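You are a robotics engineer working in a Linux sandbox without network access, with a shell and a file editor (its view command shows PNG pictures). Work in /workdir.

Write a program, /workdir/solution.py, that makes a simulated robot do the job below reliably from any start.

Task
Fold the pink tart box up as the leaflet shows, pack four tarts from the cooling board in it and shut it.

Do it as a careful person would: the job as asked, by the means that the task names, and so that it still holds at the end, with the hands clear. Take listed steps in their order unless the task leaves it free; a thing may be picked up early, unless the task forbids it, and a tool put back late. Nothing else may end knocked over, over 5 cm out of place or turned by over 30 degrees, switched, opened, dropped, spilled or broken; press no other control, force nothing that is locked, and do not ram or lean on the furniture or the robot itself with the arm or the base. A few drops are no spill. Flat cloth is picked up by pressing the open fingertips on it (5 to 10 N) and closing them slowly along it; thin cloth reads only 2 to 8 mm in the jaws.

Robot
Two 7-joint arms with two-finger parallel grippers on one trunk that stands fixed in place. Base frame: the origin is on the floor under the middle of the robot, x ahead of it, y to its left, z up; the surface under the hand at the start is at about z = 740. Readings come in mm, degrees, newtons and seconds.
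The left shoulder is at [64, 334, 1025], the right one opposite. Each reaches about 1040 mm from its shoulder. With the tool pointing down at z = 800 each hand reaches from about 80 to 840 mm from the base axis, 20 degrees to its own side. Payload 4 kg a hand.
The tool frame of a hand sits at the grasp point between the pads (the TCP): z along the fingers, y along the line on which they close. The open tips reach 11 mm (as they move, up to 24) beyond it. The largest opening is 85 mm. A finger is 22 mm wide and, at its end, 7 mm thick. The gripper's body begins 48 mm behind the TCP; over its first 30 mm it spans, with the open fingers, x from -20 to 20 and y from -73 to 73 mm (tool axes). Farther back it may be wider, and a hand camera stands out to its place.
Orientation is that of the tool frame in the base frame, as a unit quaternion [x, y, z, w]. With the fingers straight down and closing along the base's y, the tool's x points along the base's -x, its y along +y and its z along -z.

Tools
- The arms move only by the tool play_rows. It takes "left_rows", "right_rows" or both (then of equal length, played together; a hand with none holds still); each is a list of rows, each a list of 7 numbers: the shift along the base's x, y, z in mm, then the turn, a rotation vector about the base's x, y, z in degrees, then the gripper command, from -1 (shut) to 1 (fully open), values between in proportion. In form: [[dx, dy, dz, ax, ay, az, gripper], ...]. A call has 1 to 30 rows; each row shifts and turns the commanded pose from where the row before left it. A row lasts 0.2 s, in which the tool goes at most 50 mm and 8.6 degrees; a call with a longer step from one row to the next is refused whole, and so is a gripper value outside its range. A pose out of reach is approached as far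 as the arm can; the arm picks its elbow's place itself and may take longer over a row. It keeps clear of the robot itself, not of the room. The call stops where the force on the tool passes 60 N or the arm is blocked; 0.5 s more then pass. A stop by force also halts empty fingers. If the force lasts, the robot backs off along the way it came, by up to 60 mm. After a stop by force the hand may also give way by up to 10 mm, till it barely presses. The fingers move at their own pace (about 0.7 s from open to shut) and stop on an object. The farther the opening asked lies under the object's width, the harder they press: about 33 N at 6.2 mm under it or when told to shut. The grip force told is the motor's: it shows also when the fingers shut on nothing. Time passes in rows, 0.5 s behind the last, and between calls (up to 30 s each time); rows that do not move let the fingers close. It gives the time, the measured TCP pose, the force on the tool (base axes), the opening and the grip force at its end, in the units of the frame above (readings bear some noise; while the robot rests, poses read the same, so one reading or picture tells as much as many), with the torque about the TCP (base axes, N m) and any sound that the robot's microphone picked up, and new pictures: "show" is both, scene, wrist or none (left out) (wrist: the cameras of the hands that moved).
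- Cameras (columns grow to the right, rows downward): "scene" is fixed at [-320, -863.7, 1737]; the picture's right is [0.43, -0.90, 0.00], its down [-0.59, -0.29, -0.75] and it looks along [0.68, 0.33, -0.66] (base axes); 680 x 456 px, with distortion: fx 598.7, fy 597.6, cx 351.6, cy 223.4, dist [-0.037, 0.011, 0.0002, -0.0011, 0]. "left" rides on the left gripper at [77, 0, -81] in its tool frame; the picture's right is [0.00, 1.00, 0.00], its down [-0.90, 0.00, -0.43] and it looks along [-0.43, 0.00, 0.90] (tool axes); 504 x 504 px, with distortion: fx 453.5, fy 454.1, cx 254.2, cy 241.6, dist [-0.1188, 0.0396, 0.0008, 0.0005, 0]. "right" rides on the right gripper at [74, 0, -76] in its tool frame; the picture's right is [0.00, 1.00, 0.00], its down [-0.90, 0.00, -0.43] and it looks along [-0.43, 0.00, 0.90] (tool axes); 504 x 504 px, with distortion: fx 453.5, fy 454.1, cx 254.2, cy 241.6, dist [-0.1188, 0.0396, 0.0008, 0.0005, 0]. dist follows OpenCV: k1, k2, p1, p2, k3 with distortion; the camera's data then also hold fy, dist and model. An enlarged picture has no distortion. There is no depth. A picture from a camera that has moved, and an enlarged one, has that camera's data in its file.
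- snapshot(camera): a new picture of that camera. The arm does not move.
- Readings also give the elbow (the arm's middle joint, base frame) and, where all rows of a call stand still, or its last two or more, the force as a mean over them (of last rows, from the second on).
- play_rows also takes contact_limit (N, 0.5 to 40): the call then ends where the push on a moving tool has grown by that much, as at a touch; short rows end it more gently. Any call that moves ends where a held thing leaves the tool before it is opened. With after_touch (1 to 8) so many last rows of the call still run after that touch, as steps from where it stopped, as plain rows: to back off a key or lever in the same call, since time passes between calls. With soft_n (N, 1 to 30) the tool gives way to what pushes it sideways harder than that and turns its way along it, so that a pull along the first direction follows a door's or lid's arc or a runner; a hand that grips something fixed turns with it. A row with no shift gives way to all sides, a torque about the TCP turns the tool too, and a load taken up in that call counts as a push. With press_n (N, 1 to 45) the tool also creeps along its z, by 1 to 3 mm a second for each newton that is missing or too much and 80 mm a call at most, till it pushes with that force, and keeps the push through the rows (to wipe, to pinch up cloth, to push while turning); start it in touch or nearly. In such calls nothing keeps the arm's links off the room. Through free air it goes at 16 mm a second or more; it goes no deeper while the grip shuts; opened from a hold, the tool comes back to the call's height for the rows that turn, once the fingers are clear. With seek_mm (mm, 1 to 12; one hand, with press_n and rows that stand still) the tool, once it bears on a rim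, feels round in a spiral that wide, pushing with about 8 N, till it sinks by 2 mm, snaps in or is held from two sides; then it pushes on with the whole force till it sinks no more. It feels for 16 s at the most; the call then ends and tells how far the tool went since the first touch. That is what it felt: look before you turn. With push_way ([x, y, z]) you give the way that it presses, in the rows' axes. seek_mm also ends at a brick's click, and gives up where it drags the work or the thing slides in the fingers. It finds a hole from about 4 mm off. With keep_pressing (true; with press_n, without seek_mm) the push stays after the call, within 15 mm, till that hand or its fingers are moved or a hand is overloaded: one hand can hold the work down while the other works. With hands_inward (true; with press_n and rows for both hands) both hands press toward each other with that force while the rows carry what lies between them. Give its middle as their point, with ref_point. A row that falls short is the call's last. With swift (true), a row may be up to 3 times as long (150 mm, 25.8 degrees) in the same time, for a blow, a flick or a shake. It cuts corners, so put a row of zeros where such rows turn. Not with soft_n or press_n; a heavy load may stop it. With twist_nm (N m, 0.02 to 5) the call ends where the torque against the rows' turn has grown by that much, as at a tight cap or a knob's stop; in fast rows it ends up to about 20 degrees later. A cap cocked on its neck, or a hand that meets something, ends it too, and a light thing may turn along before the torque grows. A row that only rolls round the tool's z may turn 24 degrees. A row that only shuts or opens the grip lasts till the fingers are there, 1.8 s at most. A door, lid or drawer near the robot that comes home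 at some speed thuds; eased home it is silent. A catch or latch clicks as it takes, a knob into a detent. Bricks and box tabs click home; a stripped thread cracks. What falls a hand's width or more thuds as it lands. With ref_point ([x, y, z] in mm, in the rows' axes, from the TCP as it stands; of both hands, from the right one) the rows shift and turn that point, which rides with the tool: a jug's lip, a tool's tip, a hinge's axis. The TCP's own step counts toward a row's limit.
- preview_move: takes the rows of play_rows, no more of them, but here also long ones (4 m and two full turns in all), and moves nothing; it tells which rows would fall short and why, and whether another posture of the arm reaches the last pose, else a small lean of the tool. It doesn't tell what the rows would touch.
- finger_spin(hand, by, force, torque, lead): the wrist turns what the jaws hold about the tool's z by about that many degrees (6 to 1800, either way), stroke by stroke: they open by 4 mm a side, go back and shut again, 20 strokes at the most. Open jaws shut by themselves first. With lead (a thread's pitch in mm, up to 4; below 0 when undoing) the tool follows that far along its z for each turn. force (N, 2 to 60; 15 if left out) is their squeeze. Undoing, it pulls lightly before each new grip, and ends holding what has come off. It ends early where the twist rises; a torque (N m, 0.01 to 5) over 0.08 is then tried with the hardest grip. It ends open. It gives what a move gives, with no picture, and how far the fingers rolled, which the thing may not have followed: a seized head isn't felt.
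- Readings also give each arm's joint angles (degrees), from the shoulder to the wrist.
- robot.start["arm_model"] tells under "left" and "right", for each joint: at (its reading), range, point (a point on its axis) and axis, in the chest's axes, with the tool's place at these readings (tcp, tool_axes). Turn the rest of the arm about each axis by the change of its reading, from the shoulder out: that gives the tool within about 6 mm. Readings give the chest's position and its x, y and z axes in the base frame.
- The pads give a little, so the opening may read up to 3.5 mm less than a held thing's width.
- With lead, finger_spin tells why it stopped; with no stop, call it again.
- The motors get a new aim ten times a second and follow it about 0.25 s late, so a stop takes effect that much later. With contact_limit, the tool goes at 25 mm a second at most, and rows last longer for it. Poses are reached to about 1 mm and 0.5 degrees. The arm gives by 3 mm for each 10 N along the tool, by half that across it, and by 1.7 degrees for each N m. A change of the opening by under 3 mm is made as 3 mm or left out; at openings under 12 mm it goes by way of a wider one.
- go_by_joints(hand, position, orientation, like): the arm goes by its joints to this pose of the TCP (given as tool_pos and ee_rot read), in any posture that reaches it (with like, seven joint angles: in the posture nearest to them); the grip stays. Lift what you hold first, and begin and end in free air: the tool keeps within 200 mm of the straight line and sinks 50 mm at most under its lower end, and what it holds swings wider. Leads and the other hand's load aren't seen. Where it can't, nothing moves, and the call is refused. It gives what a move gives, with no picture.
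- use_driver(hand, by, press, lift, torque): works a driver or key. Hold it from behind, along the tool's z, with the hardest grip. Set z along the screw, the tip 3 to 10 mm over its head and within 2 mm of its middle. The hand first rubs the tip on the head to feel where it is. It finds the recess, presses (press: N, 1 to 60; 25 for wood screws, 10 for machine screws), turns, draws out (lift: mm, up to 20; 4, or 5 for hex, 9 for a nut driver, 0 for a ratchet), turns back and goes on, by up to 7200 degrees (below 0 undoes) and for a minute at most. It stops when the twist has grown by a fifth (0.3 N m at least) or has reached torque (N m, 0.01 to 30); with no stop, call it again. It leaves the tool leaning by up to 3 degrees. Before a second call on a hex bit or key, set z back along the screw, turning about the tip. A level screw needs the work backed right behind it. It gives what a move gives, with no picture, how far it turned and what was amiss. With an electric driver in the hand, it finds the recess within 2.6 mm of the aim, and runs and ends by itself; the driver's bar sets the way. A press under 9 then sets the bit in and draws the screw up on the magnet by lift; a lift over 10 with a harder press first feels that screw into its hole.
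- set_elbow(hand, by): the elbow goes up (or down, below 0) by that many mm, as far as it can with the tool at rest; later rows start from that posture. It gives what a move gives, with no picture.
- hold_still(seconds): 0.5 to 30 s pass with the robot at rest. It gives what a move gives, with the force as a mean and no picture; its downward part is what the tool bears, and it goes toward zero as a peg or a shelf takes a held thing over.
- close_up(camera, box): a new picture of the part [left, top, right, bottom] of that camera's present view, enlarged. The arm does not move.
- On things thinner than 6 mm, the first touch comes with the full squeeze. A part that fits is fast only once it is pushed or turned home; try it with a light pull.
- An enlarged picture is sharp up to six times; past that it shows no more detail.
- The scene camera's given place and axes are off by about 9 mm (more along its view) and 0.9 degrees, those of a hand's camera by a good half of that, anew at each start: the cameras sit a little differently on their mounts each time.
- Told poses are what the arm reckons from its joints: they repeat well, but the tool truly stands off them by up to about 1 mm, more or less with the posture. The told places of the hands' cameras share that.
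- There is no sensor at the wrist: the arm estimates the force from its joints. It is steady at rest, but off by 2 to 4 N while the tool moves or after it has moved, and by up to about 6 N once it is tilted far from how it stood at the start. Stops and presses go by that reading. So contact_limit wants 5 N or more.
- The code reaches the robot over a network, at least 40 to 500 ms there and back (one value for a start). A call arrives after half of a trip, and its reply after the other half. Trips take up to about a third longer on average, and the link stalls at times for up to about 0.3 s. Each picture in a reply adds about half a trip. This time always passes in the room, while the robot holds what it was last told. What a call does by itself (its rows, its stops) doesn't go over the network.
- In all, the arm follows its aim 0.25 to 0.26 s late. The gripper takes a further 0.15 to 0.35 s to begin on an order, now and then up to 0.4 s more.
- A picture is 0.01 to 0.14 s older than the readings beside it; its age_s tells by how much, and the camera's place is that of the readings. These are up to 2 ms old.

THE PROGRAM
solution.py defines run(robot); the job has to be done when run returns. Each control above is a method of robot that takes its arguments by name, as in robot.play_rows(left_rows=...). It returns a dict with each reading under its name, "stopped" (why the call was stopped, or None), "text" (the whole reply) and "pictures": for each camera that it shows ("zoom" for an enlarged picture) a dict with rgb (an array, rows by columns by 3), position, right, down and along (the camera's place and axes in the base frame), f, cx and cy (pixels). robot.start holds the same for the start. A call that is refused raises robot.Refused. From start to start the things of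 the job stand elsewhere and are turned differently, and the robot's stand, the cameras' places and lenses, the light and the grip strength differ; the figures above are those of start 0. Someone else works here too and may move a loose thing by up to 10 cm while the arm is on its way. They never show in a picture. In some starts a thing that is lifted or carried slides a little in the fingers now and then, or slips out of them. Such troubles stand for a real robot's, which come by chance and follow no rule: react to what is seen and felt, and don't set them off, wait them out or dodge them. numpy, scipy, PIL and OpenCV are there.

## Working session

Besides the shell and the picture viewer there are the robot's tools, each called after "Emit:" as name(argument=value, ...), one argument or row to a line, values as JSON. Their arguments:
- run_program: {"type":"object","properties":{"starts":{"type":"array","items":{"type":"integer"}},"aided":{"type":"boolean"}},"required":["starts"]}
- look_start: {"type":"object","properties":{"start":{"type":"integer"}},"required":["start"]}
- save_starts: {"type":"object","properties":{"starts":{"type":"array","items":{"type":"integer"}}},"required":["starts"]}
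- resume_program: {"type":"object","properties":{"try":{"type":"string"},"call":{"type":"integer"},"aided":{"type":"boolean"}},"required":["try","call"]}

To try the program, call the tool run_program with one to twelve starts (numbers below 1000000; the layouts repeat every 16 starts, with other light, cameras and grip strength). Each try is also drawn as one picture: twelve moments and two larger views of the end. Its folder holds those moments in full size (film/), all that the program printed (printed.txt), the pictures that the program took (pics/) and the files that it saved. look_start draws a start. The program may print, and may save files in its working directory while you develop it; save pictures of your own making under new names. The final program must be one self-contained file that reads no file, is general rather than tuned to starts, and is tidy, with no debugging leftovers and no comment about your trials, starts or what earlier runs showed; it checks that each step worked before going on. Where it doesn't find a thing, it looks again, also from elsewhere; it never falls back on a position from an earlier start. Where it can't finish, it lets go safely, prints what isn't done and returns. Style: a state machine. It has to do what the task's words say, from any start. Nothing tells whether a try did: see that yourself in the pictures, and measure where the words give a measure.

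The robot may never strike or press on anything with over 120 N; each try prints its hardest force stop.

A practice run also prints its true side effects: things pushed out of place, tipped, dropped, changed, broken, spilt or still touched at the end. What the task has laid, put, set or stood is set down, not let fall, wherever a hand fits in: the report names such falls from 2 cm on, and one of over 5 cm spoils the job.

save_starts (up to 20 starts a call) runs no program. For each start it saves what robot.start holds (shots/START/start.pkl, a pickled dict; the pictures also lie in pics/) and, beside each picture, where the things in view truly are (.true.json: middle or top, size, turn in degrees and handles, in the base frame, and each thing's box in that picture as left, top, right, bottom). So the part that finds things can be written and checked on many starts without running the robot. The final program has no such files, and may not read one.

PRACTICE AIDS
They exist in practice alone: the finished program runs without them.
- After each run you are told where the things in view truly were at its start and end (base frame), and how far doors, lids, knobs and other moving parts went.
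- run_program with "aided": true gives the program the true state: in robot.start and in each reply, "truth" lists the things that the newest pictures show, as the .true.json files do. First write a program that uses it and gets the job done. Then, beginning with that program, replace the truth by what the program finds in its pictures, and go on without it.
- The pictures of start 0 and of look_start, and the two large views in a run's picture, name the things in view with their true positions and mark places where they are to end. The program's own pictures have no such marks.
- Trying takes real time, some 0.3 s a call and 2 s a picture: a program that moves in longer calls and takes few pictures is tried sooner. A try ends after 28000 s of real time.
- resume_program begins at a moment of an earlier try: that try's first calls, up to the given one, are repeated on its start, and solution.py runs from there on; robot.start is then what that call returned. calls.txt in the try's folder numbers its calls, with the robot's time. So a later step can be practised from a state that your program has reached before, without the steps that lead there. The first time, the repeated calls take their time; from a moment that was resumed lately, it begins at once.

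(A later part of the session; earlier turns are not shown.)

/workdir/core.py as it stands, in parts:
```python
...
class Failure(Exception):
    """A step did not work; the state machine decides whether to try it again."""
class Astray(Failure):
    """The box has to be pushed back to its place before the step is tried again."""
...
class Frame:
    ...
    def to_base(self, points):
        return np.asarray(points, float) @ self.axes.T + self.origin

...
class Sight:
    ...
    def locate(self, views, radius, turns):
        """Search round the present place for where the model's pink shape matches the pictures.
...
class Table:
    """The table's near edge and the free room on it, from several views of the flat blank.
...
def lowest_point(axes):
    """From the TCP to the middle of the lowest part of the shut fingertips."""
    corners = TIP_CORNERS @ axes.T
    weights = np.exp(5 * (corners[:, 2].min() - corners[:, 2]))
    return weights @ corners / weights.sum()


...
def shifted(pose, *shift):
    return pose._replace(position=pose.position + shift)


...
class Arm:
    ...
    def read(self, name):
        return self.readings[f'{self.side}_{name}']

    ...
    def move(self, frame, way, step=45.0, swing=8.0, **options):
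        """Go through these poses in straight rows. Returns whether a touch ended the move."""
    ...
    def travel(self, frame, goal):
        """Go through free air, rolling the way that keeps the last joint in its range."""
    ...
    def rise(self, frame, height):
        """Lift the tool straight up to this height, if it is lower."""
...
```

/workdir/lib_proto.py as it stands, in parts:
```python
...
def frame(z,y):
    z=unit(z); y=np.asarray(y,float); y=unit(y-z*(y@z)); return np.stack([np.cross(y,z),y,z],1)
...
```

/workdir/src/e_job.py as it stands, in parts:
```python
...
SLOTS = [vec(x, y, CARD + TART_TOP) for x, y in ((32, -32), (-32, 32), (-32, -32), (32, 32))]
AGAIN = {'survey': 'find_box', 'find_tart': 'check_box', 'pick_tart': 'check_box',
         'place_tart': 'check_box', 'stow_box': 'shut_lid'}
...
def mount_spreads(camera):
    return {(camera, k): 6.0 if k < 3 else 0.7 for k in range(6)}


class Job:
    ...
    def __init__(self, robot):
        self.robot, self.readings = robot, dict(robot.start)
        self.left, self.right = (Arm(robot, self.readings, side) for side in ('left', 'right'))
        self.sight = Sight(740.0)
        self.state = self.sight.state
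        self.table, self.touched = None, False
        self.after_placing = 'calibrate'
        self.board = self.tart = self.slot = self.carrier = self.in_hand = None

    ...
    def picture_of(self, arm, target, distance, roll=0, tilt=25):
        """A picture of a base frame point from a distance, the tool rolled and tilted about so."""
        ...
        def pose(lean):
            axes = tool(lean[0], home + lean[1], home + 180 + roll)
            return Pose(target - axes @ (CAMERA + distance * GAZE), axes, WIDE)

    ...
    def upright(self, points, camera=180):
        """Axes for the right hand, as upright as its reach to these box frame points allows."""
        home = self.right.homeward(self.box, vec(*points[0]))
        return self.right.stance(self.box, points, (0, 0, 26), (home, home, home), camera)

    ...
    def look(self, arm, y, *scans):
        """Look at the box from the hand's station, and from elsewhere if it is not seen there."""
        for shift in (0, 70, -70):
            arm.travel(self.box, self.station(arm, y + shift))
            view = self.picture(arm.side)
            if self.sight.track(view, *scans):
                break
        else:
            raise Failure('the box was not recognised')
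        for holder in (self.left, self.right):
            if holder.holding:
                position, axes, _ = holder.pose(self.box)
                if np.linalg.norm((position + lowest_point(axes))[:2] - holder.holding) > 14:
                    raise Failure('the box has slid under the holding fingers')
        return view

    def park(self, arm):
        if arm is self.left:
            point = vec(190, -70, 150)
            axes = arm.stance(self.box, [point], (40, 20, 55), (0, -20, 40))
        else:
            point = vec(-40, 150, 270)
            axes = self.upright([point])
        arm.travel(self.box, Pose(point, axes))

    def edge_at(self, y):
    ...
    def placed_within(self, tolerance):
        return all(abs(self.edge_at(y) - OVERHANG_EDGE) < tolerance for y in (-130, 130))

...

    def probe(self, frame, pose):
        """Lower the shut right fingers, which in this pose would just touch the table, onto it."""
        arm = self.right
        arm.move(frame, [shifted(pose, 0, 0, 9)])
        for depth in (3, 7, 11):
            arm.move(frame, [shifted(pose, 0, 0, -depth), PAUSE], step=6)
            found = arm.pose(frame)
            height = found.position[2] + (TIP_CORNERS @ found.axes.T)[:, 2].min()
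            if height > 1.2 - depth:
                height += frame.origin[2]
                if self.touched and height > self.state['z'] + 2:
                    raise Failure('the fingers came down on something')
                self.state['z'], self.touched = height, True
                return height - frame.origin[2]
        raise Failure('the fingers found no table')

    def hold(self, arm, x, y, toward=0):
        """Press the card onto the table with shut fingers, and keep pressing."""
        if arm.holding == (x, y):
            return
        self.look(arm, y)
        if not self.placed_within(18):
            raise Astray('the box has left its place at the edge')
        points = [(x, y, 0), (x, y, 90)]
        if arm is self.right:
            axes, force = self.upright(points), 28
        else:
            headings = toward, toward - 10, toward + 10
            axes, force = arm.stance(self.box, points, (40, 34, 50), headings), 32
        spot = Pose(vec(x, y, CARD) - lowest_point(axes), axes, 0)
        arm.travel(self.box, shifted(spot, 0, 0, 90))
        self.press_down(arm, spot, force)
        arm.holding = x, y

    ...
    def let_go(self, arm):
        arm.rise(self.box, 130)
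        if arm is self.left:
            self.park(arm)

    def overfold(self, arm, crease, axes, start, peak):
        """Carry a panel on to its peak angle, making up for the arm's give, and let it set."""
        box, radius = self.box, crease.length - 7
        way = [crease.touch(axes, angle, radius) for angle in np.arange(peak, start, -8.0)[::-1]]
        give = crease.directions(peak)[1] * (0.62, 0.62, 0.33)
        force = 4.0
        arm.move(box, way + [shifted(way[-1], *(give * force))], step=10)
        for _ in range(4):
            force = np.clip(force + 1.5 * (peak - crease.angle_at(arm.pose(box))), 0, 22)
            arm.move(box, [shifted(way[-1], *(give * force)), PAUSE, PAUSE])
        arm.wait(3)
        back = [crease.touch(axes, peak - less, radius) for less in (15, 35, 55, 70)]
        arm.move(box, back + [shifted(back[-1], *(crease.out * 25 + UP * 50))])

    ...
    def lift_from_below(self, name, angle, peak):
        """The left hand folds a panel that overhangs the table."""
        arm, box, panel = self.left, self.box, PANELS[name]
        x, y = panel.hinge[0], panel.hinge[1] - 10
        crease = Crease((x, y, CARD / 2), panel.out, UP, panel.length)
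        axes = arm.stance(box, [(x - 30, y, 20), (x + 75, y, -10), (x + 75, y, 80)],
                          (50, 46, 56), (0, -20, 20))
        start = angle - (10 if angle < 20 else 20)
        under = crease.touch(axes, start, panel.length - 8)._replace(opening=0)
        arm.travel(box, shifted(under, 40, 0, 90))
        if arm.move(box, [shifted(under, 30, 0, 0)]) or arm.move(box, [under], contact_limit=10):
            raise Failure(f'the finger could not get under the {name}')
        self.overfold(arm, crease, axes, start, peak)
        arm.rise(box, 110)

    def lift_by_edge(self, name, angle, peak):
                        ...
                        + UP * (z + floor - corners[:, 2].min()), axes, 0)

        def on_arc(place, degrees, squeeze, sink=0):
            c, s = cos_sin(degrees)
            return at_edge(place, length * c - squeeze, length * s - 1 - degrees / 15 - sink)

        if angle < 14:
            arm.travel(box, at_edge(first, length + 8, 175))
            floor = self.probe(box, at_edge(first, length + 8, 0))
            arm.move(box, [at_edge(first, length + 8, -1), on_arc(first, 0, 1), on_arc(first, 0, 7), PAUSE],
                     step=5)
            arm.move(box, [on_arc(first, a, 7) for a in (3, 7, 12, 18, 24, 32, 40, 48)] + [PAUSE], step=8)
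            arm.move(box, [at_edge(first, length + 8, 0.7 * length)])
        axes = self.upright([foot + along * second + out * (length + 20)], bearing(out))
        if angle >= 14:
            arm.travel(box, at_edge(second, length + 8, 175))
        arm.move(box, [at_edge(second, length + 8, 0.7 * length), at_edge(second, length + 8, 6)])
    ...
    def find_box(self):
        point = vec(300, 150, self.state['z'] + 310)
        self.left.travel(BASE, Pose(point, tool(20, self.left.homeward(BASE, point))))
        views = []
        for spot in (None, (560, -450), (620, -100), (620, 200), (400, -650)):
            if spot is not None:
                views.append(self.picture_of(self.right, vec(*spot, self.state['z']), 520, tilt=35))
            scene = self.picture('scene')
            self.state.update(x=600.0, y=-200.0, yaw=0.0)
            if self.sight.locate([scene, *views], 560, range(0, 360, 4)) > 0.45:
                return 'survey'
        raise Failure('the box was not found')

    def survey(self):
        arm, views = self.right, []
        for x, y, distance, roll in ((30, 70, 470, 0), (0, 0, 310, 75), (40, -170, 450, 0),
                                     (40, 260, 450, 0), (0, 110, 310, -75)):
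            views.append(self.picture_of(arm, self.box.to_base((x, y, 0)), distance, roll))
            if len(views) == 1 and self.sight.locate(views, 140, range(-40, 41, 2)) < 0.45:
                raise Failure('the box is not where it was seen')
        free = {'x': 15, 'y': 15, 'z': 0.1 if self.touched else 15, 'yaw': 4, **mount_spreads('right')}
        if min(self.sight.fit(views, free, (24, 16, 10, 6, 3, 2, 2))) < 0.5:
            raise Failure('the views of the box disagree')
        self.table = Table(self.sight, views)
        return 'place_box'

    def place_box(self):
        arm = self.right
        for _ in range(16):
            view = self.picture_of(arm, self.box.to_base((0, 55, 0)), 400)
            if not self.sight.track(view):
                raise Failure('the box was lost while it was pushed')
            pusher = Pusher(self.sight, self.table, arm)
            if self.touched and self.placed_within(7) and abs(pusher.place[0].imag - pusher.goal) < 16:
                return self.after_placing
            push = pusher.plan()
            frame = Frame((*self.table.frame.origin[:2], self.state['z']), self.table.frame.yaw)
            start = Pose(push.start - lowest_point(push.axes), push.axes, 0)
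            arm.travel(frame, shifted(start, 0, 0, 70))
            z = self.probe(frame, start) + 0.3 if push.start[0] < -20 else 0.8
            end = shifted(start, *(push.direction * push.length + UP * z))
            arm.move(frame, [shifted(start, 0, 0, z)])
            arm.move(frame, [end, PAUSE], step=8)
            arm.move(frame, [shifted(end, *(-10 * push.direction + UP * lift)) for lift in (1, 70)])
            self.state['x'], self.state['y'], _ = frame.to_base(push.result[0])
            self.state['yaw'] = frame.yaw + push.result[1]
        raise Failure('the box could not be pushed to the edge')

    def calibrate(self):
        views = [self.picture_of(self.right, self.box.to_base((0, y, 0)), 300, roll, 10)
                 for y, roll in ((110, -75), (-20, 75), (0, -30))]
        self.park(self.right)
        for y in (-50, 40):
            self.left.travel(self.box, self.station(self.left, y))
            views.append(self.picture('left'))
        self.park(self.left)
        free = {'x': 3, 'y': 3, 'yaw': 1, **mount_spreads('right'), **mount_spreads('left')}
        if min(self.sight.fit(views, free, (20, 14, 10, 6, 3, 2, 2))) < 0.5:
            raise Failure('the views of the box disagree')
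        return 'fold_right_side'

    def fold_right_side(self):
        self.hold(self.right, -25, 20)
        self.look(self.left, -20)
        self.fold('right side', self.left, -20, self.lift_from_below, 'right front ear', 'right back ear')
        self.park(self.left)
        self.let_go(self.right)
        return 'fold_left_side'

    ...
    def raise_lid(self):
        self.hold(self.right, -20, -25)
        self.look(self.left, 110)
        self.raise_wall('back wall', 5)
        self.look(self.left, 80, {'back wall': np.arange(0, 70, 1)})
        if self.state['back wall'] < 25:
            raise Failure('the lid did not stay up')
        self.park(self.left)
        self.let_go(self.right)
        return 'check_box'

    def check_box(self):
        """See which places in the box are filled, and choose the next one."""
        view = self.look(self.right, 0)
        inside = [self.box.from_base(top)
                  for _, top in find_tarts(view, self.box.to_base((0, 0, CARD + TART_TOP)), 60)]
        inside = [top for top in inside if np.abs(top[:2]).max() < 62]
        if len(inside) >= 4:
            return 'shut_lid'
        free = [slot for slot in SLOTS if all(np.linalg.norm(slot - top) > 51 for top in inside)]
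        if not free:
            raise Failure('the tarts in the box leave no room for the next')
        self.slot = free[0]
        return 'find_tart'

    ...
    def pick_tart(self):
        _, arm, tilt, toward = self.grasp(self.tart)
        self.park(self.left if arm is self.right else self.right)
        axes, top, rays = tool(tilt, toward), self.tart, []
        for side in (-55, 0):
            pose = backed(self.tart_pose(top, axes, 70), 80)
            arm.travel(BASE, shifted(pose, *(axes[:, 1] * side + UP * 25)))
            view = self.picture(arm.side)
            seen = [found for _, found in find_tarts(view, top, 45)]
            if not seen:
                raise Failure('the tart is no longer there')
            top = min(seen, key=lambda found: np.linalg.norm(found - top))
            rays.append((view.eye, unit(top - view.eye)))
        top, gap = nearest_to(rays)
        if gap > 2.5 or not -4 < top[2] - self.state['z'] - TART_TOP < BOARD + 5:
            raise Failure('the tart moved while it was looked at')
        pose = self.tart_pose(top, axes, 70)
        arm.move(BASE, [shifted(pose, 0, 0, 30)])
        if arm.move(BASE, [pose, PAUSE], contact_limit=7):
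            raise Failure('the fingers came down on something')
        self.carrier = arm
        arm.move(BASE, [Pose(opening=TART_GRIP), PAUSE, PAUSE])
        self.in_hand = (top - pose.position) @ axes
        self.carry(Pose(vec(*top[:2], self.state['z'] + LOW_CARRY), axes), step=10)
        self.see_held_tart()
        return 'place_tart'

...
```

View /workdir/v/s.png

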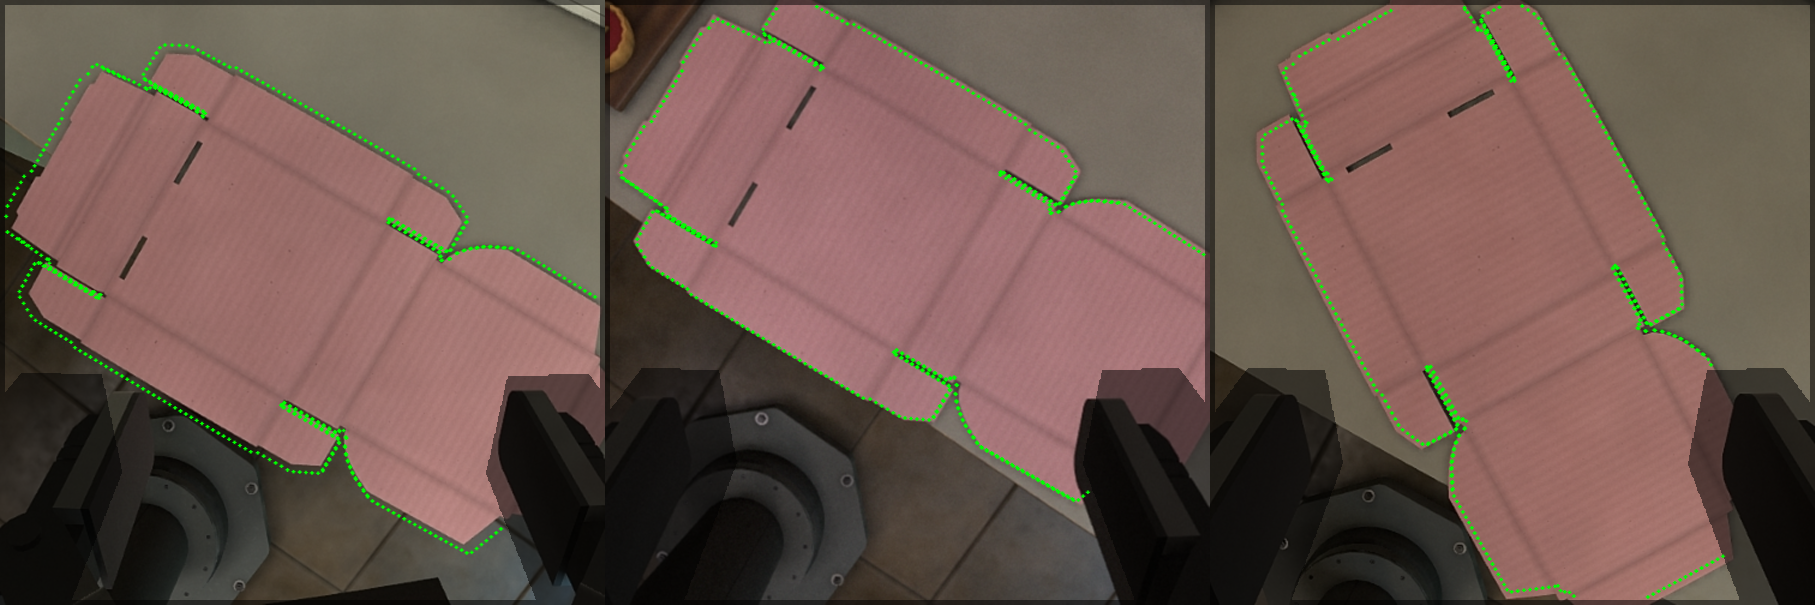

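```bash
cd /workdir; cat > ed.py <<'E'
class Ed:
    def __init__(s,f): s.f='/workdir/src/'+f; s.s=open(s.f).read()
    def __enter__(s): return s
    def __exit__(s,t,*a):
        if t is None: open(s.f,'w').write(s.s)
    def rep(s,a,b):
        assert a in s.s,a
        s.s=s.s.replace(a,b)
    def between(s,a,b,new):
        i=s.s.index(a);j=s.s.index(b,i+1) if b else len(s.s)
        s.s=s.s[:i]+new+s.s[j:]
E
python - <<'E'
from ed import Ed
with Ed('e_job.py') as e:
    e.rep("return {(camera, k): 6.0 if k < 3 else 0.7 for k in range(6)}","return {(camera, k): spread for k, spread in enumerate((5, 5, 10, 0.7, 0.7, 0.7))}")
    e.between("    def probe(self, frame, pose):","    def hold(self",'''    def probe(self, frame, pose):
        """Lower the shut right fingers onto the surface that they would just touch in this pose.
        Returns its height in the base frame."""
        arm = self.right
        arm.move(frame, [shifted(pose, 0, 0, 9)])
        for depth in (3, 7, 11):
            arm.move(frame, [shifted(pose, 0, 0, -depth), PAUSE], step=6)
            found = arm.pose(frame)
            if found.position[2] > pose.position[2] - depth + 1.2:
                return frame.origin[2] + found.position[2] + (TIP_CORNERS @ found.axes.T)[:, 2].min()
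        raise Failure('the fingers found no surface')

    def touch_table(self, frame, pose):
        """Returns the height in this frame at which the right fingers meet the bare table."""
        height = self.probe(frame, pose)
        if height > self.state['z'] + 2:
            raise Failure('the fingers came down on something')
        return height - frame.origin[2]

''')
    e.rep("floor = self.probe(box,","floor = self.touch_table(box,")
    e.rep("z = self.probe(frame, start) + 0.3 if","z = self.touch_table(frame, start) - 0.7 if")
    e.rep("self.table, self.touched = None, False","self.table = None")
    e.rep("if self.touched and self.placed_within(7)","if self.placed_within(7)")
    e.between("    def survey(self):","    def place_box(self):",'''    def survey(self):
        """Feel the table's height through the blank, calibrate the right camera and map the table."""
        arm = self.right
        views = [self.picture_of(arm, self.box.to_base((30, 70, 0)), 470)]
        if self.sight.locate(views, 140, range(-40, 41, 2)) < 0.45:
            raise Failure('the box is not where it was seen')
        box, axes = self.box, self.upright([(20, 55, 0), (20, 55, 60)])
        spot = Pose(vec(20, 55, CARD) - lowest_point(axes), axes, 0)
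        arm.travel(box, shifted(spot, 0, 0, 50))
        arm.move(box, [shifted(spot, 0, 0, -40)], step=3, contact_limit=7)
        self.state['z'] = self.probe(box, arm.pose(box)._replace(opening=0)) - CARD
        arm.rise(box, 120)
        for x, y, distance, roll in ((0, 0, 310, 75), (40, -170, 450, 0), (40, 260, 450, 0),
                                     (0, 110, 310, -75)):
            views.append(self.picture_of(arm, self.box.to_base((x, y, 0)), distance, roll))
        self.calibrate_on(views, 15)
        self.table = Table(self.sight, views)
        return 'place_box'

''')
    e.between("        free = {'x': 3, 'y': 3, 'yaw': 1,","        return 'fold_right_side'","        self.calibrate_on(views, 3)\n")
    e.rep('''    def park(self, arm):
''','''    def calibrate_on(self, views, spread):
        """Fit the box's place and the cameras' mounts to several views."""
        before, free = dict(self.state), {'x': spread, 'y': spread, 'yaw': spread / 3}
        for view in views:
            free.update(mount_spreads(view.camera))
        if min(self.sight.fit(views, free, (24, 16, 10, 6, 3, 2, 2))) < 0.5:
            self.state.update(dict.fromkeys(free, 0.0), **{key: before[key] for key in ('x', 'y', 'yaw')})
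            self.state.update(before)
            raise Failure('the views of the box disagree')

    def other(self, arm):
        return self.left if arm is self.right else self.right

    def park(self, arm):
''')
    e.rep("""            self.state.update(dict.fromkeys(free, 0.0), **{key: before[key] for key in ('x', 'y', 'yaw')})
            self.state.update(before)
""","""            self.state.clear()
            self.state.update(before)
""")
    e.rep("""        arm.travel(self.box, Pose(point, axes))
""","""        if np.linalg.norm(arm.pose(self.box).position - point) > 20:
            arm.travel(self.box, Pose(point, axes))
""")
    e.rep("""            return
        self.look(arm, y)
""","""            return
        self.park(self.other(arm))
        self.look(arm, y)
""")
    e.rep("""        arm.rise(self.box, 130)
        if arm is self.left:
            self.park(arm)

    def overfold""","""        arm.rise(self.box, 130)

    def overfold""")
    e.rep("self.park(self.left if arm is self.right else self.right)","self.park(self.other(arm))")
    e.rep("""        else:
            raise Failure('the box was not recognised')""","""        else:
            raise Astray('the box was not recognised')""")
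    e.rep("""                return 'survey'
""","""                return 'survey' if self.table is None else 'place_box'
""")
    e.rep("AGAIN = {'survey': 'find_box', ","AGAIN = {'survey': 'find_box', 'place_box': 'find_box', 'calibrate': 'place_box',\n         ")
    e.rep("""        arm = self.right
        for _ in range(16):
""","""        arm = self.right
        for _ in range(16):
""")
    e.rep("""        self.park(self.left)
        self.let_go(self.right)
        return 'fold_left_side'""","""        self.let_go(self.right)
        return 'fold_left_side'""")
E
grep -n "let_go\|\.rise(" src/e_job.py
```

```text
206:    def let_go(self, arm):
207:        arm.rise(self.box, 130)
252:        arm.rise(box, 110)
287:        arm.rise(box, 190)
399:        arm.rise(box, 120)
444:        self.let_go(self.right)
453:        self.left.rise(self.box, 90)
461:        self.let_go(self.left)
492:            arm.rise(box, 110)
501:        self.right.rise(box, 90)
524:        self.right.rise(box, 200)
528:        self.let_go(arm)
536:        self.right.rise(self.box, 130)
547:        self.let_go(self.right)
634:        arm.rise(box, 130)
681:        left.rise(box, 110)
723:        arm.rise(self.box, 200)
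```

```bash
cd /workdir; python - <<'E'
from ed import Ed
with Ed('e_job.py') as e:
    e.between("    def let_go(self, arm):","    def overfold(","")
    for l in ("        self.let_go(self.right)\n        return 'fold_left_side'","        self.left.rise(self.box, 90)\n        return 'fold_back_ears'","        self.let_go(self.left)\n        return 'roll_front'","        self.right.rise(box, 90)\n        return 'fold_back_wall'","        self.right.rise(self.box, 130)\n        return 'raise_lid'","        self.let_go(self.right)\n        return 'check_box'"):
        e.rep(l,l.split('\n')[1])
    e.rep("        self.let_go(arm)\n","")
    e.rep("""        for shift in (0, 70, -70):
""","""        arm.rise(self.box, 130)
        for shift in (0, 70, -70):
""")
    e.rep("""        if np.linalg.norm(arm.pose(self.box).position - point) > 20:
""","""        if np.linalg.norm(arm.pose(self.box).position - point) > 20:
            arm.rise(self.box, 130)
""")
    e.rep("""        self.overfold(arm, crease, axes, start, peak)
        arm.rise(box, 110)
""","""        self.overfold(arm, crease, axes, start, peak)
""")
    e.rep("""        arm.rise(box, 130)
        if arm is self.left:
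            self.park(arm)
        return 'check_box'
""","""        arm.rise(box, 130)
        return 'check_box'
""")
    e.rep("""        view = self.look(self.right, 0)
        inside""","""        self.park(self.left)
        view = self.look(self.right, 0)
        inside""")
    e.rep("""            raise Failure('the lid did not stay up')
        self.park(self.left)
""","""            raise Failure('the lid did not stay up')
""")
E
python -c "import devrun"; sed -n '/def fold_right_side/,/def check_box/p' src/e_job.py | grep -v "^$" | head -30
```

```text
    def fold_right_side(self):
        self.hold(self.right, -25, 20)
        self.look(self.left, -20)
        self.fold('right side', self.left, -20, self.lift_from_below, 'right front ear', 'right back ear')
        return 'fold_left_side'
    def fold_left_side(self):
        self.hold(self.left, 5, 45, toward=15)
        self.look(self.right, 0)
        self.fold('left side', self.right, 0, self.lift_by_edge, 'left front ear', 'left back ear')
        for ear in ('left front ear', 'right front ear'):
            self.fold(ear, self.right, -20, self.swing_ear)
        return 'fold_back_ears'
    def fold_back_ears(self):
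        self.hold(self.left, 5, -45, toward=-25)
        self.look(self.right, 20)
        for ear in ('left back ear', 'right back ear'):
            self.fold(ear, self.right, 20, self.swing_ear)
        return 'roll_front'
    def roll_front(self):
        arm = self.left
        self.hold(self.right, -20, 30)
        self.look(arm, -60)
        if self.state['front wall'] < 20:
            self.raise_wall('front wall', 4)
            self.look(arm, -60, {'front wall': np.arange(0, 90, 2)})
        if self.state['front wall'] < 20:
            raise Failure('the front wall did not rise')
        box, lean = self.box, self.lean_jaws(ROLL_WAY, 20, 30, 42)
        way = [jaws(*place, 20, lean) for place in ROLL_WAY]
        arm.clicks = 0
```

Emit:
run_program(
  starts=[0,2,9,7],
  aided=true,
)

```text
start 0: the program ran to its end; ended at 1120 s after 646 calls; force stops 3, the hardest at 65 N; side effects: none; picture: runs/049_start0/film.png
truly, at the start (base frame, mm): pink tart box middle [563.0, -427.0, 741.0], turned 131.0 degrees; tart middle [901.0, -257.0, 759.0], turned 77.0 degrees; pink tart box inside top [562.0, -428.0, 743.0], turned 131.0 degrees; tart middle [795.0, -129.0, 759.0], turned 151.0 degrees; tart middle [848.0, -193.0, 759.0], turned 114.0 degrees; tart middle [955.0, -320.0, 759.0], turned 40.0 degrees; pink tart box right back ear middle [421.0, -420.0, 741.0], turned to 0.0 degrees (shut 90.0, open 0.0); pink tart box right side middle [499.0, -353.0, 741.0], turned to 0.0 degrees (shut 90.0, open 0.0); pink tart box back wall middle [485.0, -494.0, 741.0], turned to -0.0 degrees (shut 90.0, open 0.0); pink tart box right lid wing middle [351.0, -494.0, 741.0], turned to 0.0 degrees (shut 90.0, open 0.0); pink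 tart box lid middle [411.0, -559.0, 741.0], turned to 0.0 degrees (shut 90.0, open 0.0); pink tart box right front ear middle [578.0, -284.0, 741.0], turned to -0.0 degrees (shut 90.0, open 0.0); pink tart box left back ear middle [550.0, -568.0, 741.0], turned to 0.0 degrees (shut 90.0, open 0.0); pink tart box front wall middle [641.0, -359.0, 741.0], turned to -0.0 degrees (shut 90.0, open 0.0); pink tart box left side middle [627.0, -501.0, 741.0], turned to 0.0 degrees (shut 90.0, open 0.0); pink tart box wall top middle [660.0, -343.0, 741.0], turned to 0.0 degrees (shut 90.0, open 0.0)
truly, at the end (base frame, mm): pink tart box middle [480.0, -361.0, 741.0], turned 135.0 degrees; pink tart box inside top [479.0, -362.0, 743.0], turned 135.0 degrees; tart middle [795.0, -129.0, 759.0], turned 151.0 degrees; tart middle [848.0, -193.0, 759.0], turned 114.0 degrees; pink tart box right back ear middle [388.0, -378.0, 763.0], turned to 91.5 degrees (shut 90.0, open 0.0); pink tart box right lid wing middle [273.0, -441.0, 742.0], turned to -0.0 degrees (shut 90.0, open 0.0); pink tart box right side middle [427.0, -306.0, 763.0], turned to 90.2 degrees (shut 90.0, open 0.0); pink tart box back wall middle [407.0, -433.0, 742.0], turned to 0.8 degrees (shut 90.0, open 0.0); pink tart box lid middle [337.0, -502.0, 742.0], turned to -1.0 degrees (shut 90.0, open 0.0); pink tart box left back ear middle [462.0, -452.0, 763.0], turned to 92.0 degrees (shut 90.0, open 0.0); pink tart box lid flap middle [270.0, -567.0, 742.0], turned to 0.0 degrees (shut 90.0, open 0.0); pink tart box left lid wing middle [397.0, -567.0, 742.0], turned to 0.0 degrees (shut 90.0, open 0.0); pink tart box wall top middle [536.0, -306.0, 785.0], turned to 81.8 degrees (shut 90.0, open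 0.0); pink tart box inner wall middle [533.0, -308.0, 764.0], turned to 97.1 degrees (shut 90.0, open 0.0); pink tart box left side middle [534.0, -415.0, 763.0], turned to 90.3 degrees (shut 90.0, open 0.0); crate end middle [322.0, -767.0, 810.0], turned -135.0 degrees
truly, parts that move: pink tart box right back ear turns from 90 (shut) to 0 (open) degrees: 0 at the start, -55.2 to 156.9 on the way, 91.5 at the end; pink tart box right side turns from 90 (shut) to 0 (open) degrees: 0 at the start, -0.2 to 153.6 on the way, 90.2 at the end; pink tart box back wall turns from 90 (shut) to 0 (open) degrees: -0 at the start, -0 to 1.6 on the way, 0.8 at the end; pink tart box right lid wing turns from 90 (shut) to 0 (open) degrees: 0 at the start, 0 to 0 on the way, -0 at the end; pink tart box lid turns from 90 (shut) to 0 (open) degrees: 0 at the start, -1 to 0 on the way, -1 at the end; pink tart box right front ear turns from 90 (shut) to 0 (open) degrees: -0 at the start, -55.2 to 142.1 on the way, 89.6 at the end; pink tart box left back ear turns from 90 (shut) to 0 (open) degrees: 0 at the start, -64.6 to 158.4 on the way, 92 at the end; pink tart box front wall turns from 90 (shut) to 0 (open) degrees: -0 at the start, -0 to 91.4 on the way, 89.4 at the end
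c115 place_box: the box could not be pushed to the edge
While letting go: the right arm stopped: stopped in row 3 (right hand): the force on the tool passed its limit at 65 N (the readings are from after the stop) (hand on the other arm); the commanded pose is now the measured one
c217 place_box: the box could not be pushed to the edge
While letting go: the right arm stopped: stopped in row 3 (right hand): the force on the tool passed its limit at 60 N (the readings are from after the stop) (hand on the other arm); the commanded pose is now the measured one
c319 place_box: the box could not be pushed to the edge
While letting go: the right arm stopped: stopped in row 3 (right hand): the force on the tool passed its limit at 60 N (the readings are from after the stop) (hand on the other arm); the commanded pose is now the measured one
c496 fold_left_side: the left side does not stay folded
c502 fold_left_side: the box has left its place at the edge
c635 fold_back_wall: the left arm stopped: out of reach
While letting go: the left arm stopped: out of reach
c641 fold_back_wall: the left arm stopped: out of reach
While letting go: the left arm stopped: out of reach
c643 fold_back_wall: the left arm stopped: out of reach
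While letting go: the left arm stopped: out of reach
c645 fold_back_wall: the left arm stopped: out of reach
While letting go: the left arm stopped: out of reach
Not done
end c646 t1120 real 658s err[-0.1, 0.5, 0.7] 0.4  | FW89 WT82 IW97 LS90 LBE92 LFE90 RS90 RBE92 RFE90

start 2: the program ran to its end; ended at 194 s after 115 calls; force stops 0; side effects: none; picture: runs/049_start2/film.png
truly, at the start (base frame, mm): pink tart box middle [645.0, 78.0, 741.0], turned -175.0 degrees; tart middle [762.0, 302.0, 759.0], turned 126.0 degrees; pink tart box inside top [646.0, 76.0, 743.0], turned -175.0 degrees; tart middle [679.0, 304.0, 759.0], turned 163.0 degrees; tart middle [596.0, 305.0, 759.0], turned -160.0 degrees; tart middle [845.0, 301.0, 759.0], turned 89.0 degrees; pink tart box right back ear middle [557.0, -33.0, 741.0], turned to 0.0 degrees (shut 90.0, open 0.0); pink tart box right lid wing middle [576.0, -134.0, 741.0], turned to 0.0 degrees (shut 90.0, open 0.0); pink tart box right side middle [548.0, 69.0, 741.0], turned to 0.0 degrees (shut 90.0, open 0.0); pink tart box back wall middle [655.0, -25.0, 741.0], turned to -0.0 degrees (shut 90.0, open 0.0); pink tart box lid middle [663.0, -123.0, 741.0], turned to 0.0 degrees (shut 90.0, open 0.0); pink tart box right front ear middle [539.0, 174.0, 741.0], turned to -0.0 degrees (shut 90.0, open 0.0); pink tart box inner wall middle [632.0, 230.0, 741.0], turned to 0.0 degrees (shut 90.0, open 0.0); pink tart box lid flap middle [672.0, -216.0, 741.0], turned to 0.0 degrees (shut 90.0, open 0.0); pink tart box wall top middle [634.0, 205.0, 741.0], turned to 0.0 degrees (shut 90.0, open 0.0); pink tart box front wall middle [636.0, 180.0, 741.0], turned to -0.0 degrees (shut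 90.0, open 0.0)
truly, at the end (base frame, mm): pink tart box middle [538.0, 68.0, 741.0], turned -180.0 degrees; tart middle [762.0, 302.0, 759.0], turned 126.0 degrees; pink tart box inside top [538.0, 66.0, 743.0], turned -180.0 degrees; tart middle [679.0, 304.0, 759.0], turned 163.0 degrees; tart middle [596.0, 305.0, 759.0], turned -160.0 degrees; tart middle [845.0, 301.0, 759.0], turned 89.0 degrees; pink tart box right front ear middle [439.0, 173.0, 742.0], turned to 0.0 degrees (shut 90.0, open 0.0); pink tart box right side middle [439.0, 67.0, 742.0], turned to 0.0 degrees (shut 90.0, open 0.0); pink tart box front wall middle [537.0, 171.0, 741.0], turned to 0.0 degrees (shut 90.0, open 0.0); pink tart box right back ear middle [440.0, -35.0, 742.0], turned to 0.0 degrees (shut 90.0, open 0.0); pink tart box wall top middle [537.0, 196.0, 742.0], turned to 0.0 degrees (shut 90.0, open 0.0); pink tart box inner wall middle [537.0, 220.0, 742.0], turned to 0.0 degrees (shut 90.0, open 0.0); pink tart box back wall middle [538.0, -36.0, 742.0], turned to 0.0 degrees (shut 90.0, open 0.0); pink tart box lid middle [539.0, -134.0, 742.0], turned to -0.0 degrees (shut 90.0, open 0.0); pink tart box left lid wing middle [627.0, -136.0, 742.0], turned to -0.0 degrees (shut 90.0, open 0.0); pink tart box left back ear middle [636.0, -34.0, 742.0], turned to 0.2 degrees (shut 90.0, open 0.0)
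truly, parts that move: pink tart box right back ear turns from 90 (shut) to 0 (open) degrees: 0 at the start, 0 to 0 on the way, 0 at the end; pink tart box right lid wing turns from 90 (shut) to 0 (open) degrees: 0 at the start, 0 to 0 on the way, 0 at the end; pink tart box right side turns from 90 (shut) to 0 (open) degrees: 0 at the start, 0 to 0 on the way, 0 at the end; pink tart box back wall turns from 90 (shut) to 0 (open) degrees: -0 at the start, -0 to 0.1 on the way, 0 at the end; pink tart box lid turns from 90 (shut) to 0 (open) degrees: 0 at the start, 0 to 0 on the way, -0 at the end; pink tart box right front ear turns from 90 (shut) to 0 (open) degrees: -0 at the start, -0 to -0 on the way, 0 at the end; pink tart box inner wall turns from 90 (shut) to 0 (open) degrees: 0 at the start, 0 to 0 on the way, 0 at the end; pink tart box lid flap turns from 90 (shut) to 0 (open) degrees: 0 at the start, 0 to 0 on the way, 0 at the end
c58 fold_right_side: the left arm stopped: out of reach
c75 fold_right_side: the left arm stopped: out of reach
c92 fold_right_side: the left arm stopped: out of reach
c109 fold_right_side: the left arm stopped: out of reach
Not done
end c115 t194 real 107s err[1.6, -0.0, 0.1] -0.5  |

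start 9: the program ran to its end; ended at 868 s after 436 calls; force stops 0; side effects: none; picture: runs/049_start9/film.png
truly, at the start (base frame, mm): pink tart box middle [602.0, -534.0, 741.0], turned 83.0 degrees; tart middle [844.0, -305.0, 759.0], turned -88.0 degrees; pink tart box inside top [601.0, -534.0, 743.0], turned 83.0 degrees; tart middle [792.0, -147.0, 759.0], turned -162.0 degrees; tart middle [818.0, -226.0, 759.0], turned -125.0 degrees; tart middle [870.0, -383.0, 759.0], turned -51.0 degrees; pink tart box left back ear middle [488.0, -619.0, 741.0], turned to 0.0 degrees (shut 90.0, open 0.0); pink tart box left lid wing middle [389.0, -597.0, 741.0], turned to 0.0 degrees (shut 90.0, open 0.0); crate end middle [322.0, -767.0, 810.0], turned -135.0 degrees; pink tart box back wall middle [500.0, -521.0, 741.0], turned to -0.0 degrees (shut 90.0, open 0.0); pink tart box lid middle [403.0, -509.0, 741.0], turned to 0.0 degrees (shut 90.0, open 0.0); pink tart box left side middle [590.0, -632.0, 741.0], turned to 0.0 degrees (shut 90.0, open 0.0); crate end middle [296.0, -793.0, 810.0], turned -135.0 degrees; pink tart box lid flap middle [310.0, -498.0, 741.0], turned to 0.0 degrees (shut 90.0, open 0.0); pink tart box right lid wing middle [411.0, -421.0, 741.0], turned to 0.0 degrees (shut 90.0, open 0.0); pink tart box right back ear middle [513.0, -424.0, 741.0], turned to 0.0 degrees (shut 90.0, open 0.0)
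truly, at the end (base frame, mm): pink tart box middle [547.0, -362.0, 741.0], turned 134.0 degrees; pink tart box inside top [546.0, -363.0, 743.0], turned 134.0 degrees; pink tart box right side middle [494.0, -307.0, 763.0], turned to 90.2 degrees (shut 90.0, open 0.0); pink tart box right lid wing middle [495.0, -314.0, 767.0], turned to 95.5 degrees (shut 90.0, open 0.0); pink tart box wall top middle [604.0, -307.0, 785.0], turned to 80.7 degrees (shut 90.0, open 0.0); pink tart box lid flap middle [598.0, -313.0, 766.0], turned to 86.1 degrees (shut 90.0, open 0.0); pink tart box inner wall middle [601.0, -310.0, 764.0], turned to 98.3 degrees (shut 90.0, open 0.0); pink tart box front wall middle [606.0, -305.0, 763.0], turned to 89.4 degrees (shut 90.0, open 0.0); pink tart box lid middle [542.0, -367.0, 784.0], turned to 93.4 degrees (shut 90.0, open 0.0); pink tart box right back ear middle [454.0, -379.0, 763.0], turned to 89.4 degrees (shut 90.0, open 0.0); pink tart box left back ear middle [527.0, -454.0, 763.0], turned to 89.4 degrees (shut 90.0, open 0.0); pink tart box back wall middle [488.0, -419.0, 763.0], turned to 87.1 degrees (shut 90.0, open 0.0); pink tart box left lid wing middle [593.0, -416.0, 767.0], turned to 95.8 degrees (shut 90.0, open 0.0); pink tart box left side middle [600.0, -417.0, 763.0], turned to 90.5 degrees (shut 90.0, open 0.0); crate end middle [322.0, -767.0, 810.0], turned -135.0 degrees; crate end middle [296.0, -793.0, 810.0], turned -135.0 degrees
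truly, parts that move: pink tart box left back ear turns from 90 (shut) to 0 (open) degrees: 0 at the start, -67.9 to 158.4 on the way, 89.4 at the end; pink tart box left lid wing turns from 90 (shut) to 0 (open) degrees: 0 at the start, 0 to 164 on the way, 95.8 at the end; pink tart box back wall turns from 90 (shut) to 0 (open) degrees: -0 at the start, -0 to 90.7 on the way, 87.1 at the end; pink tart box lid turns from 90 (shut) to 0 (open) degrees: 0 at the start, -17 to 93.4 on the way, 93.4 at the end; pink tart box left side turns from 90 (shut) to 0 (open) degrees: 0 at the start, -0.1 to 157.4 on the way, 90.5 at the end; pink tart box lid flap turns from 90 (shut) to 0 (open) degrees: 0 at the start, 0 to 110.8 on the way, 86.1 at the end; pink tart box right lid wing turns from 90 (shut) to 0 (open) degrees: 0 at the start, -9.3 to 161.7 on the way, 95.5 at the end; pink tart box right back ear turns from 90 (shut) to 0 (open) degrees: 0 at the start, -56.3 to 159.6 on the way, 89.4 at the end
end c436 t868 real 516s err[-0.9, -0.6, 0.9] -0.0 IW96/98 LBE93/89 RBE94/89 | FW89 WT81 IW98 BW87 LID93 FL86 LS90 LBE89 LFE90 LW96 RS90 RBE89 RFE90 RW96

start 7: the program ran to its end; ended at 428 s after 216 calls; force stops 0; side effects: none; picture: runs/049_start7/film.png
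truly, at the start (base frame, mm): pink tart box middle [636.0, -464.0, 741.0], turned 134.0 degrees; tart middle [897.0, -195.0, 759.0], turned 99.0 degrees; pink tart box inside top [635.0, -465.0, 743.0], turned 134.0 degrees; tart middle [733.0, -220.0, 759.0], turned 173.0 degrees; tart middle [815.0, -207.0, 759.0], turned 136.0 degrees; tart middle [651.0, -232.0, 759.0], turned -150.0 degrees; pink tart box right back ear middle [494.0, -465.0, 741.0], turned to 0.0 degrees (shut 90.0, open 0.0); pink tart box back wall middle [561.0, -536.0, 741.0], turned to -0.0 degrees (shut 90.0, open 0.0); pink tart box right side middle [568.0, -393.0, 741.0], turned to 0.0 degrees (shut 90.0, open 0.0); pink tart box right lid wing middle [427.0, -542.0, 741.0], turned to 0.0 degrees (shut 90.0, open 0.0); pink tart box lid middle [491.0, -604.0, 741.0], turned to 0.0 degrees (shut 90.0, open 0.0); pink tart box left back ear middle [630.0, -606.0, 741.0], turned to 0.0 degrees (shut 90.0, open 0.0); pink tart box right front ear middle [644.0, -321.0, 741.0], turned to -0.0 degrees (shut 90.0, open 0.0); pink tart box left side middle [704.0, -535.0, 741.0], turned to 0.0 degrees (shut 90.0, open 0.0); pink tart box left lid wing middle [550.0, -669.0, 741.0], turned to 0.0 degrees (shut 90.0, open 0.0); pink tart box front wall middle [710.0, -393.0, 741.0], turned to -0.0 degrees (shut 90.0, open 0.0)
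truly, at the end (base frame, mm): pink tart box middle [468.0, -370.0, 741.0], turned 134.0 degrees; tart middle [896.0, -193.0, 759.0], turned 91.0 degrees; pink tart box inside top [467.0, -371.0, 743.0], turned 134.0 degrees; tart middle [730.0, -196.0, 759.0], turned 165.0 degrees; tart middle [813.0, -194.0, 759.0], turned 128.0 degrees; tart middle [647.0, -197.0, 759.0], turned -158.0 degrees; pink tart box right lid wing middle [260.0, -448.0, 742.0], turned to 0.0 degrees (shut 90.0, open 0.0); pink tart box right back ear middle [377.0, -386.0, 763.0], turned to 93.9 degrees (shut 90.0, open 0.0); pink tart box right side middle [415.0, -315.0, 763.0], turned to 90.4 degrees (shut 90.0, open 0.0); pink tart box back wall middle [394.0, -442.0, 742.0], turned to 0.1 degrees (shut 90.0, open 0.0); pink tart box lid middle [323.0, -510.0, 742.0], turned to -0.2 degrees (shut 90.0, open 0.0); pink tart box left back ear middle [448.0, -461.0, 763.0], turned to 90.8 degrees (shut 90.0, open 0.0); pink tart box lid flap middle [256.0, -575.0, 742.0], turned to 0.0 degrees (shut 90.0, open 0.0); pink tart box wall top middle [525.0, -315.0, 785.0], turned to 81.8 degrees (shut 90.0, open 0.0); pink tart box inner wall middle [522.0, -318.0, 764.0], turned to 97.2 degrees (shut 90.0, open 0.0); pink tart box left lid wing middle [382.0, -575.0, 742.0], turned to -0.0 degrees (shut 90.0, open 0.0)
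truly, parts that move: pink tart box right back ear turns from 90 (shut) to 0 (open) degrees: 0 at the start, -56.6 to 160.6 on the way, 93.9 at the end; pink tart box back wall turns from 90 (shut) to 0 (open) degrees: -0 at the start, -0 to 0.3 on the way, 0.1 at the end; pink tart box right side turns from 90 (shut) to 0 (open) degrees: 0 at the start, 0 to 154 on the way, 90.4 at the end; pink tart box right lid wing turns from 90 (shut) to 0 (open) degrees: 0 at the start, 0 to 0 on the way, 0 at the end; pink tart box lid turns from 90 (shut) to 0 (open) degrees: 0 at the start, -0.3 to 0 on the way, -0.2 at the end; pink tart box left back ear turns from 90 (shut) to 0 (open) degrees: 0 at the start, -68.2 to 156 on the way, 90.8 at the end; pink tart box right front ear turns from 90 (shut) to 0 (open) degrees: -0 at the start, -56.6 to 142.7 on the way, 89.6 at the end; pink tart box left side turns from 90 (shut) to 0 (open) degrees: 0 at the start, -0.1 to 157.4 on the way, 90.4 at the end
c205 fold_back_wall: the left arm stopped: out of reach
While letting go: the left arm stopped: out of reach
c211 fold_back_wall: the left arm stopped: out of reach
While letting go: the left arm stopped: out of reach
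c213 fold_back_wall: the left arm stopped: out of reach
While letting go: the left arm stopped: out of reach
c215 fold_back_wall: the left arm stopped: out of reach
While letting go: the left arm stopped: out of reach
Not done
end c216 t428 real 254s err[-1.3, -0.1, 0.5] -0.0  | FW89 WT82 IW97 LS90 LBE91 LFE90 RS90 RBE94 RFE90
```

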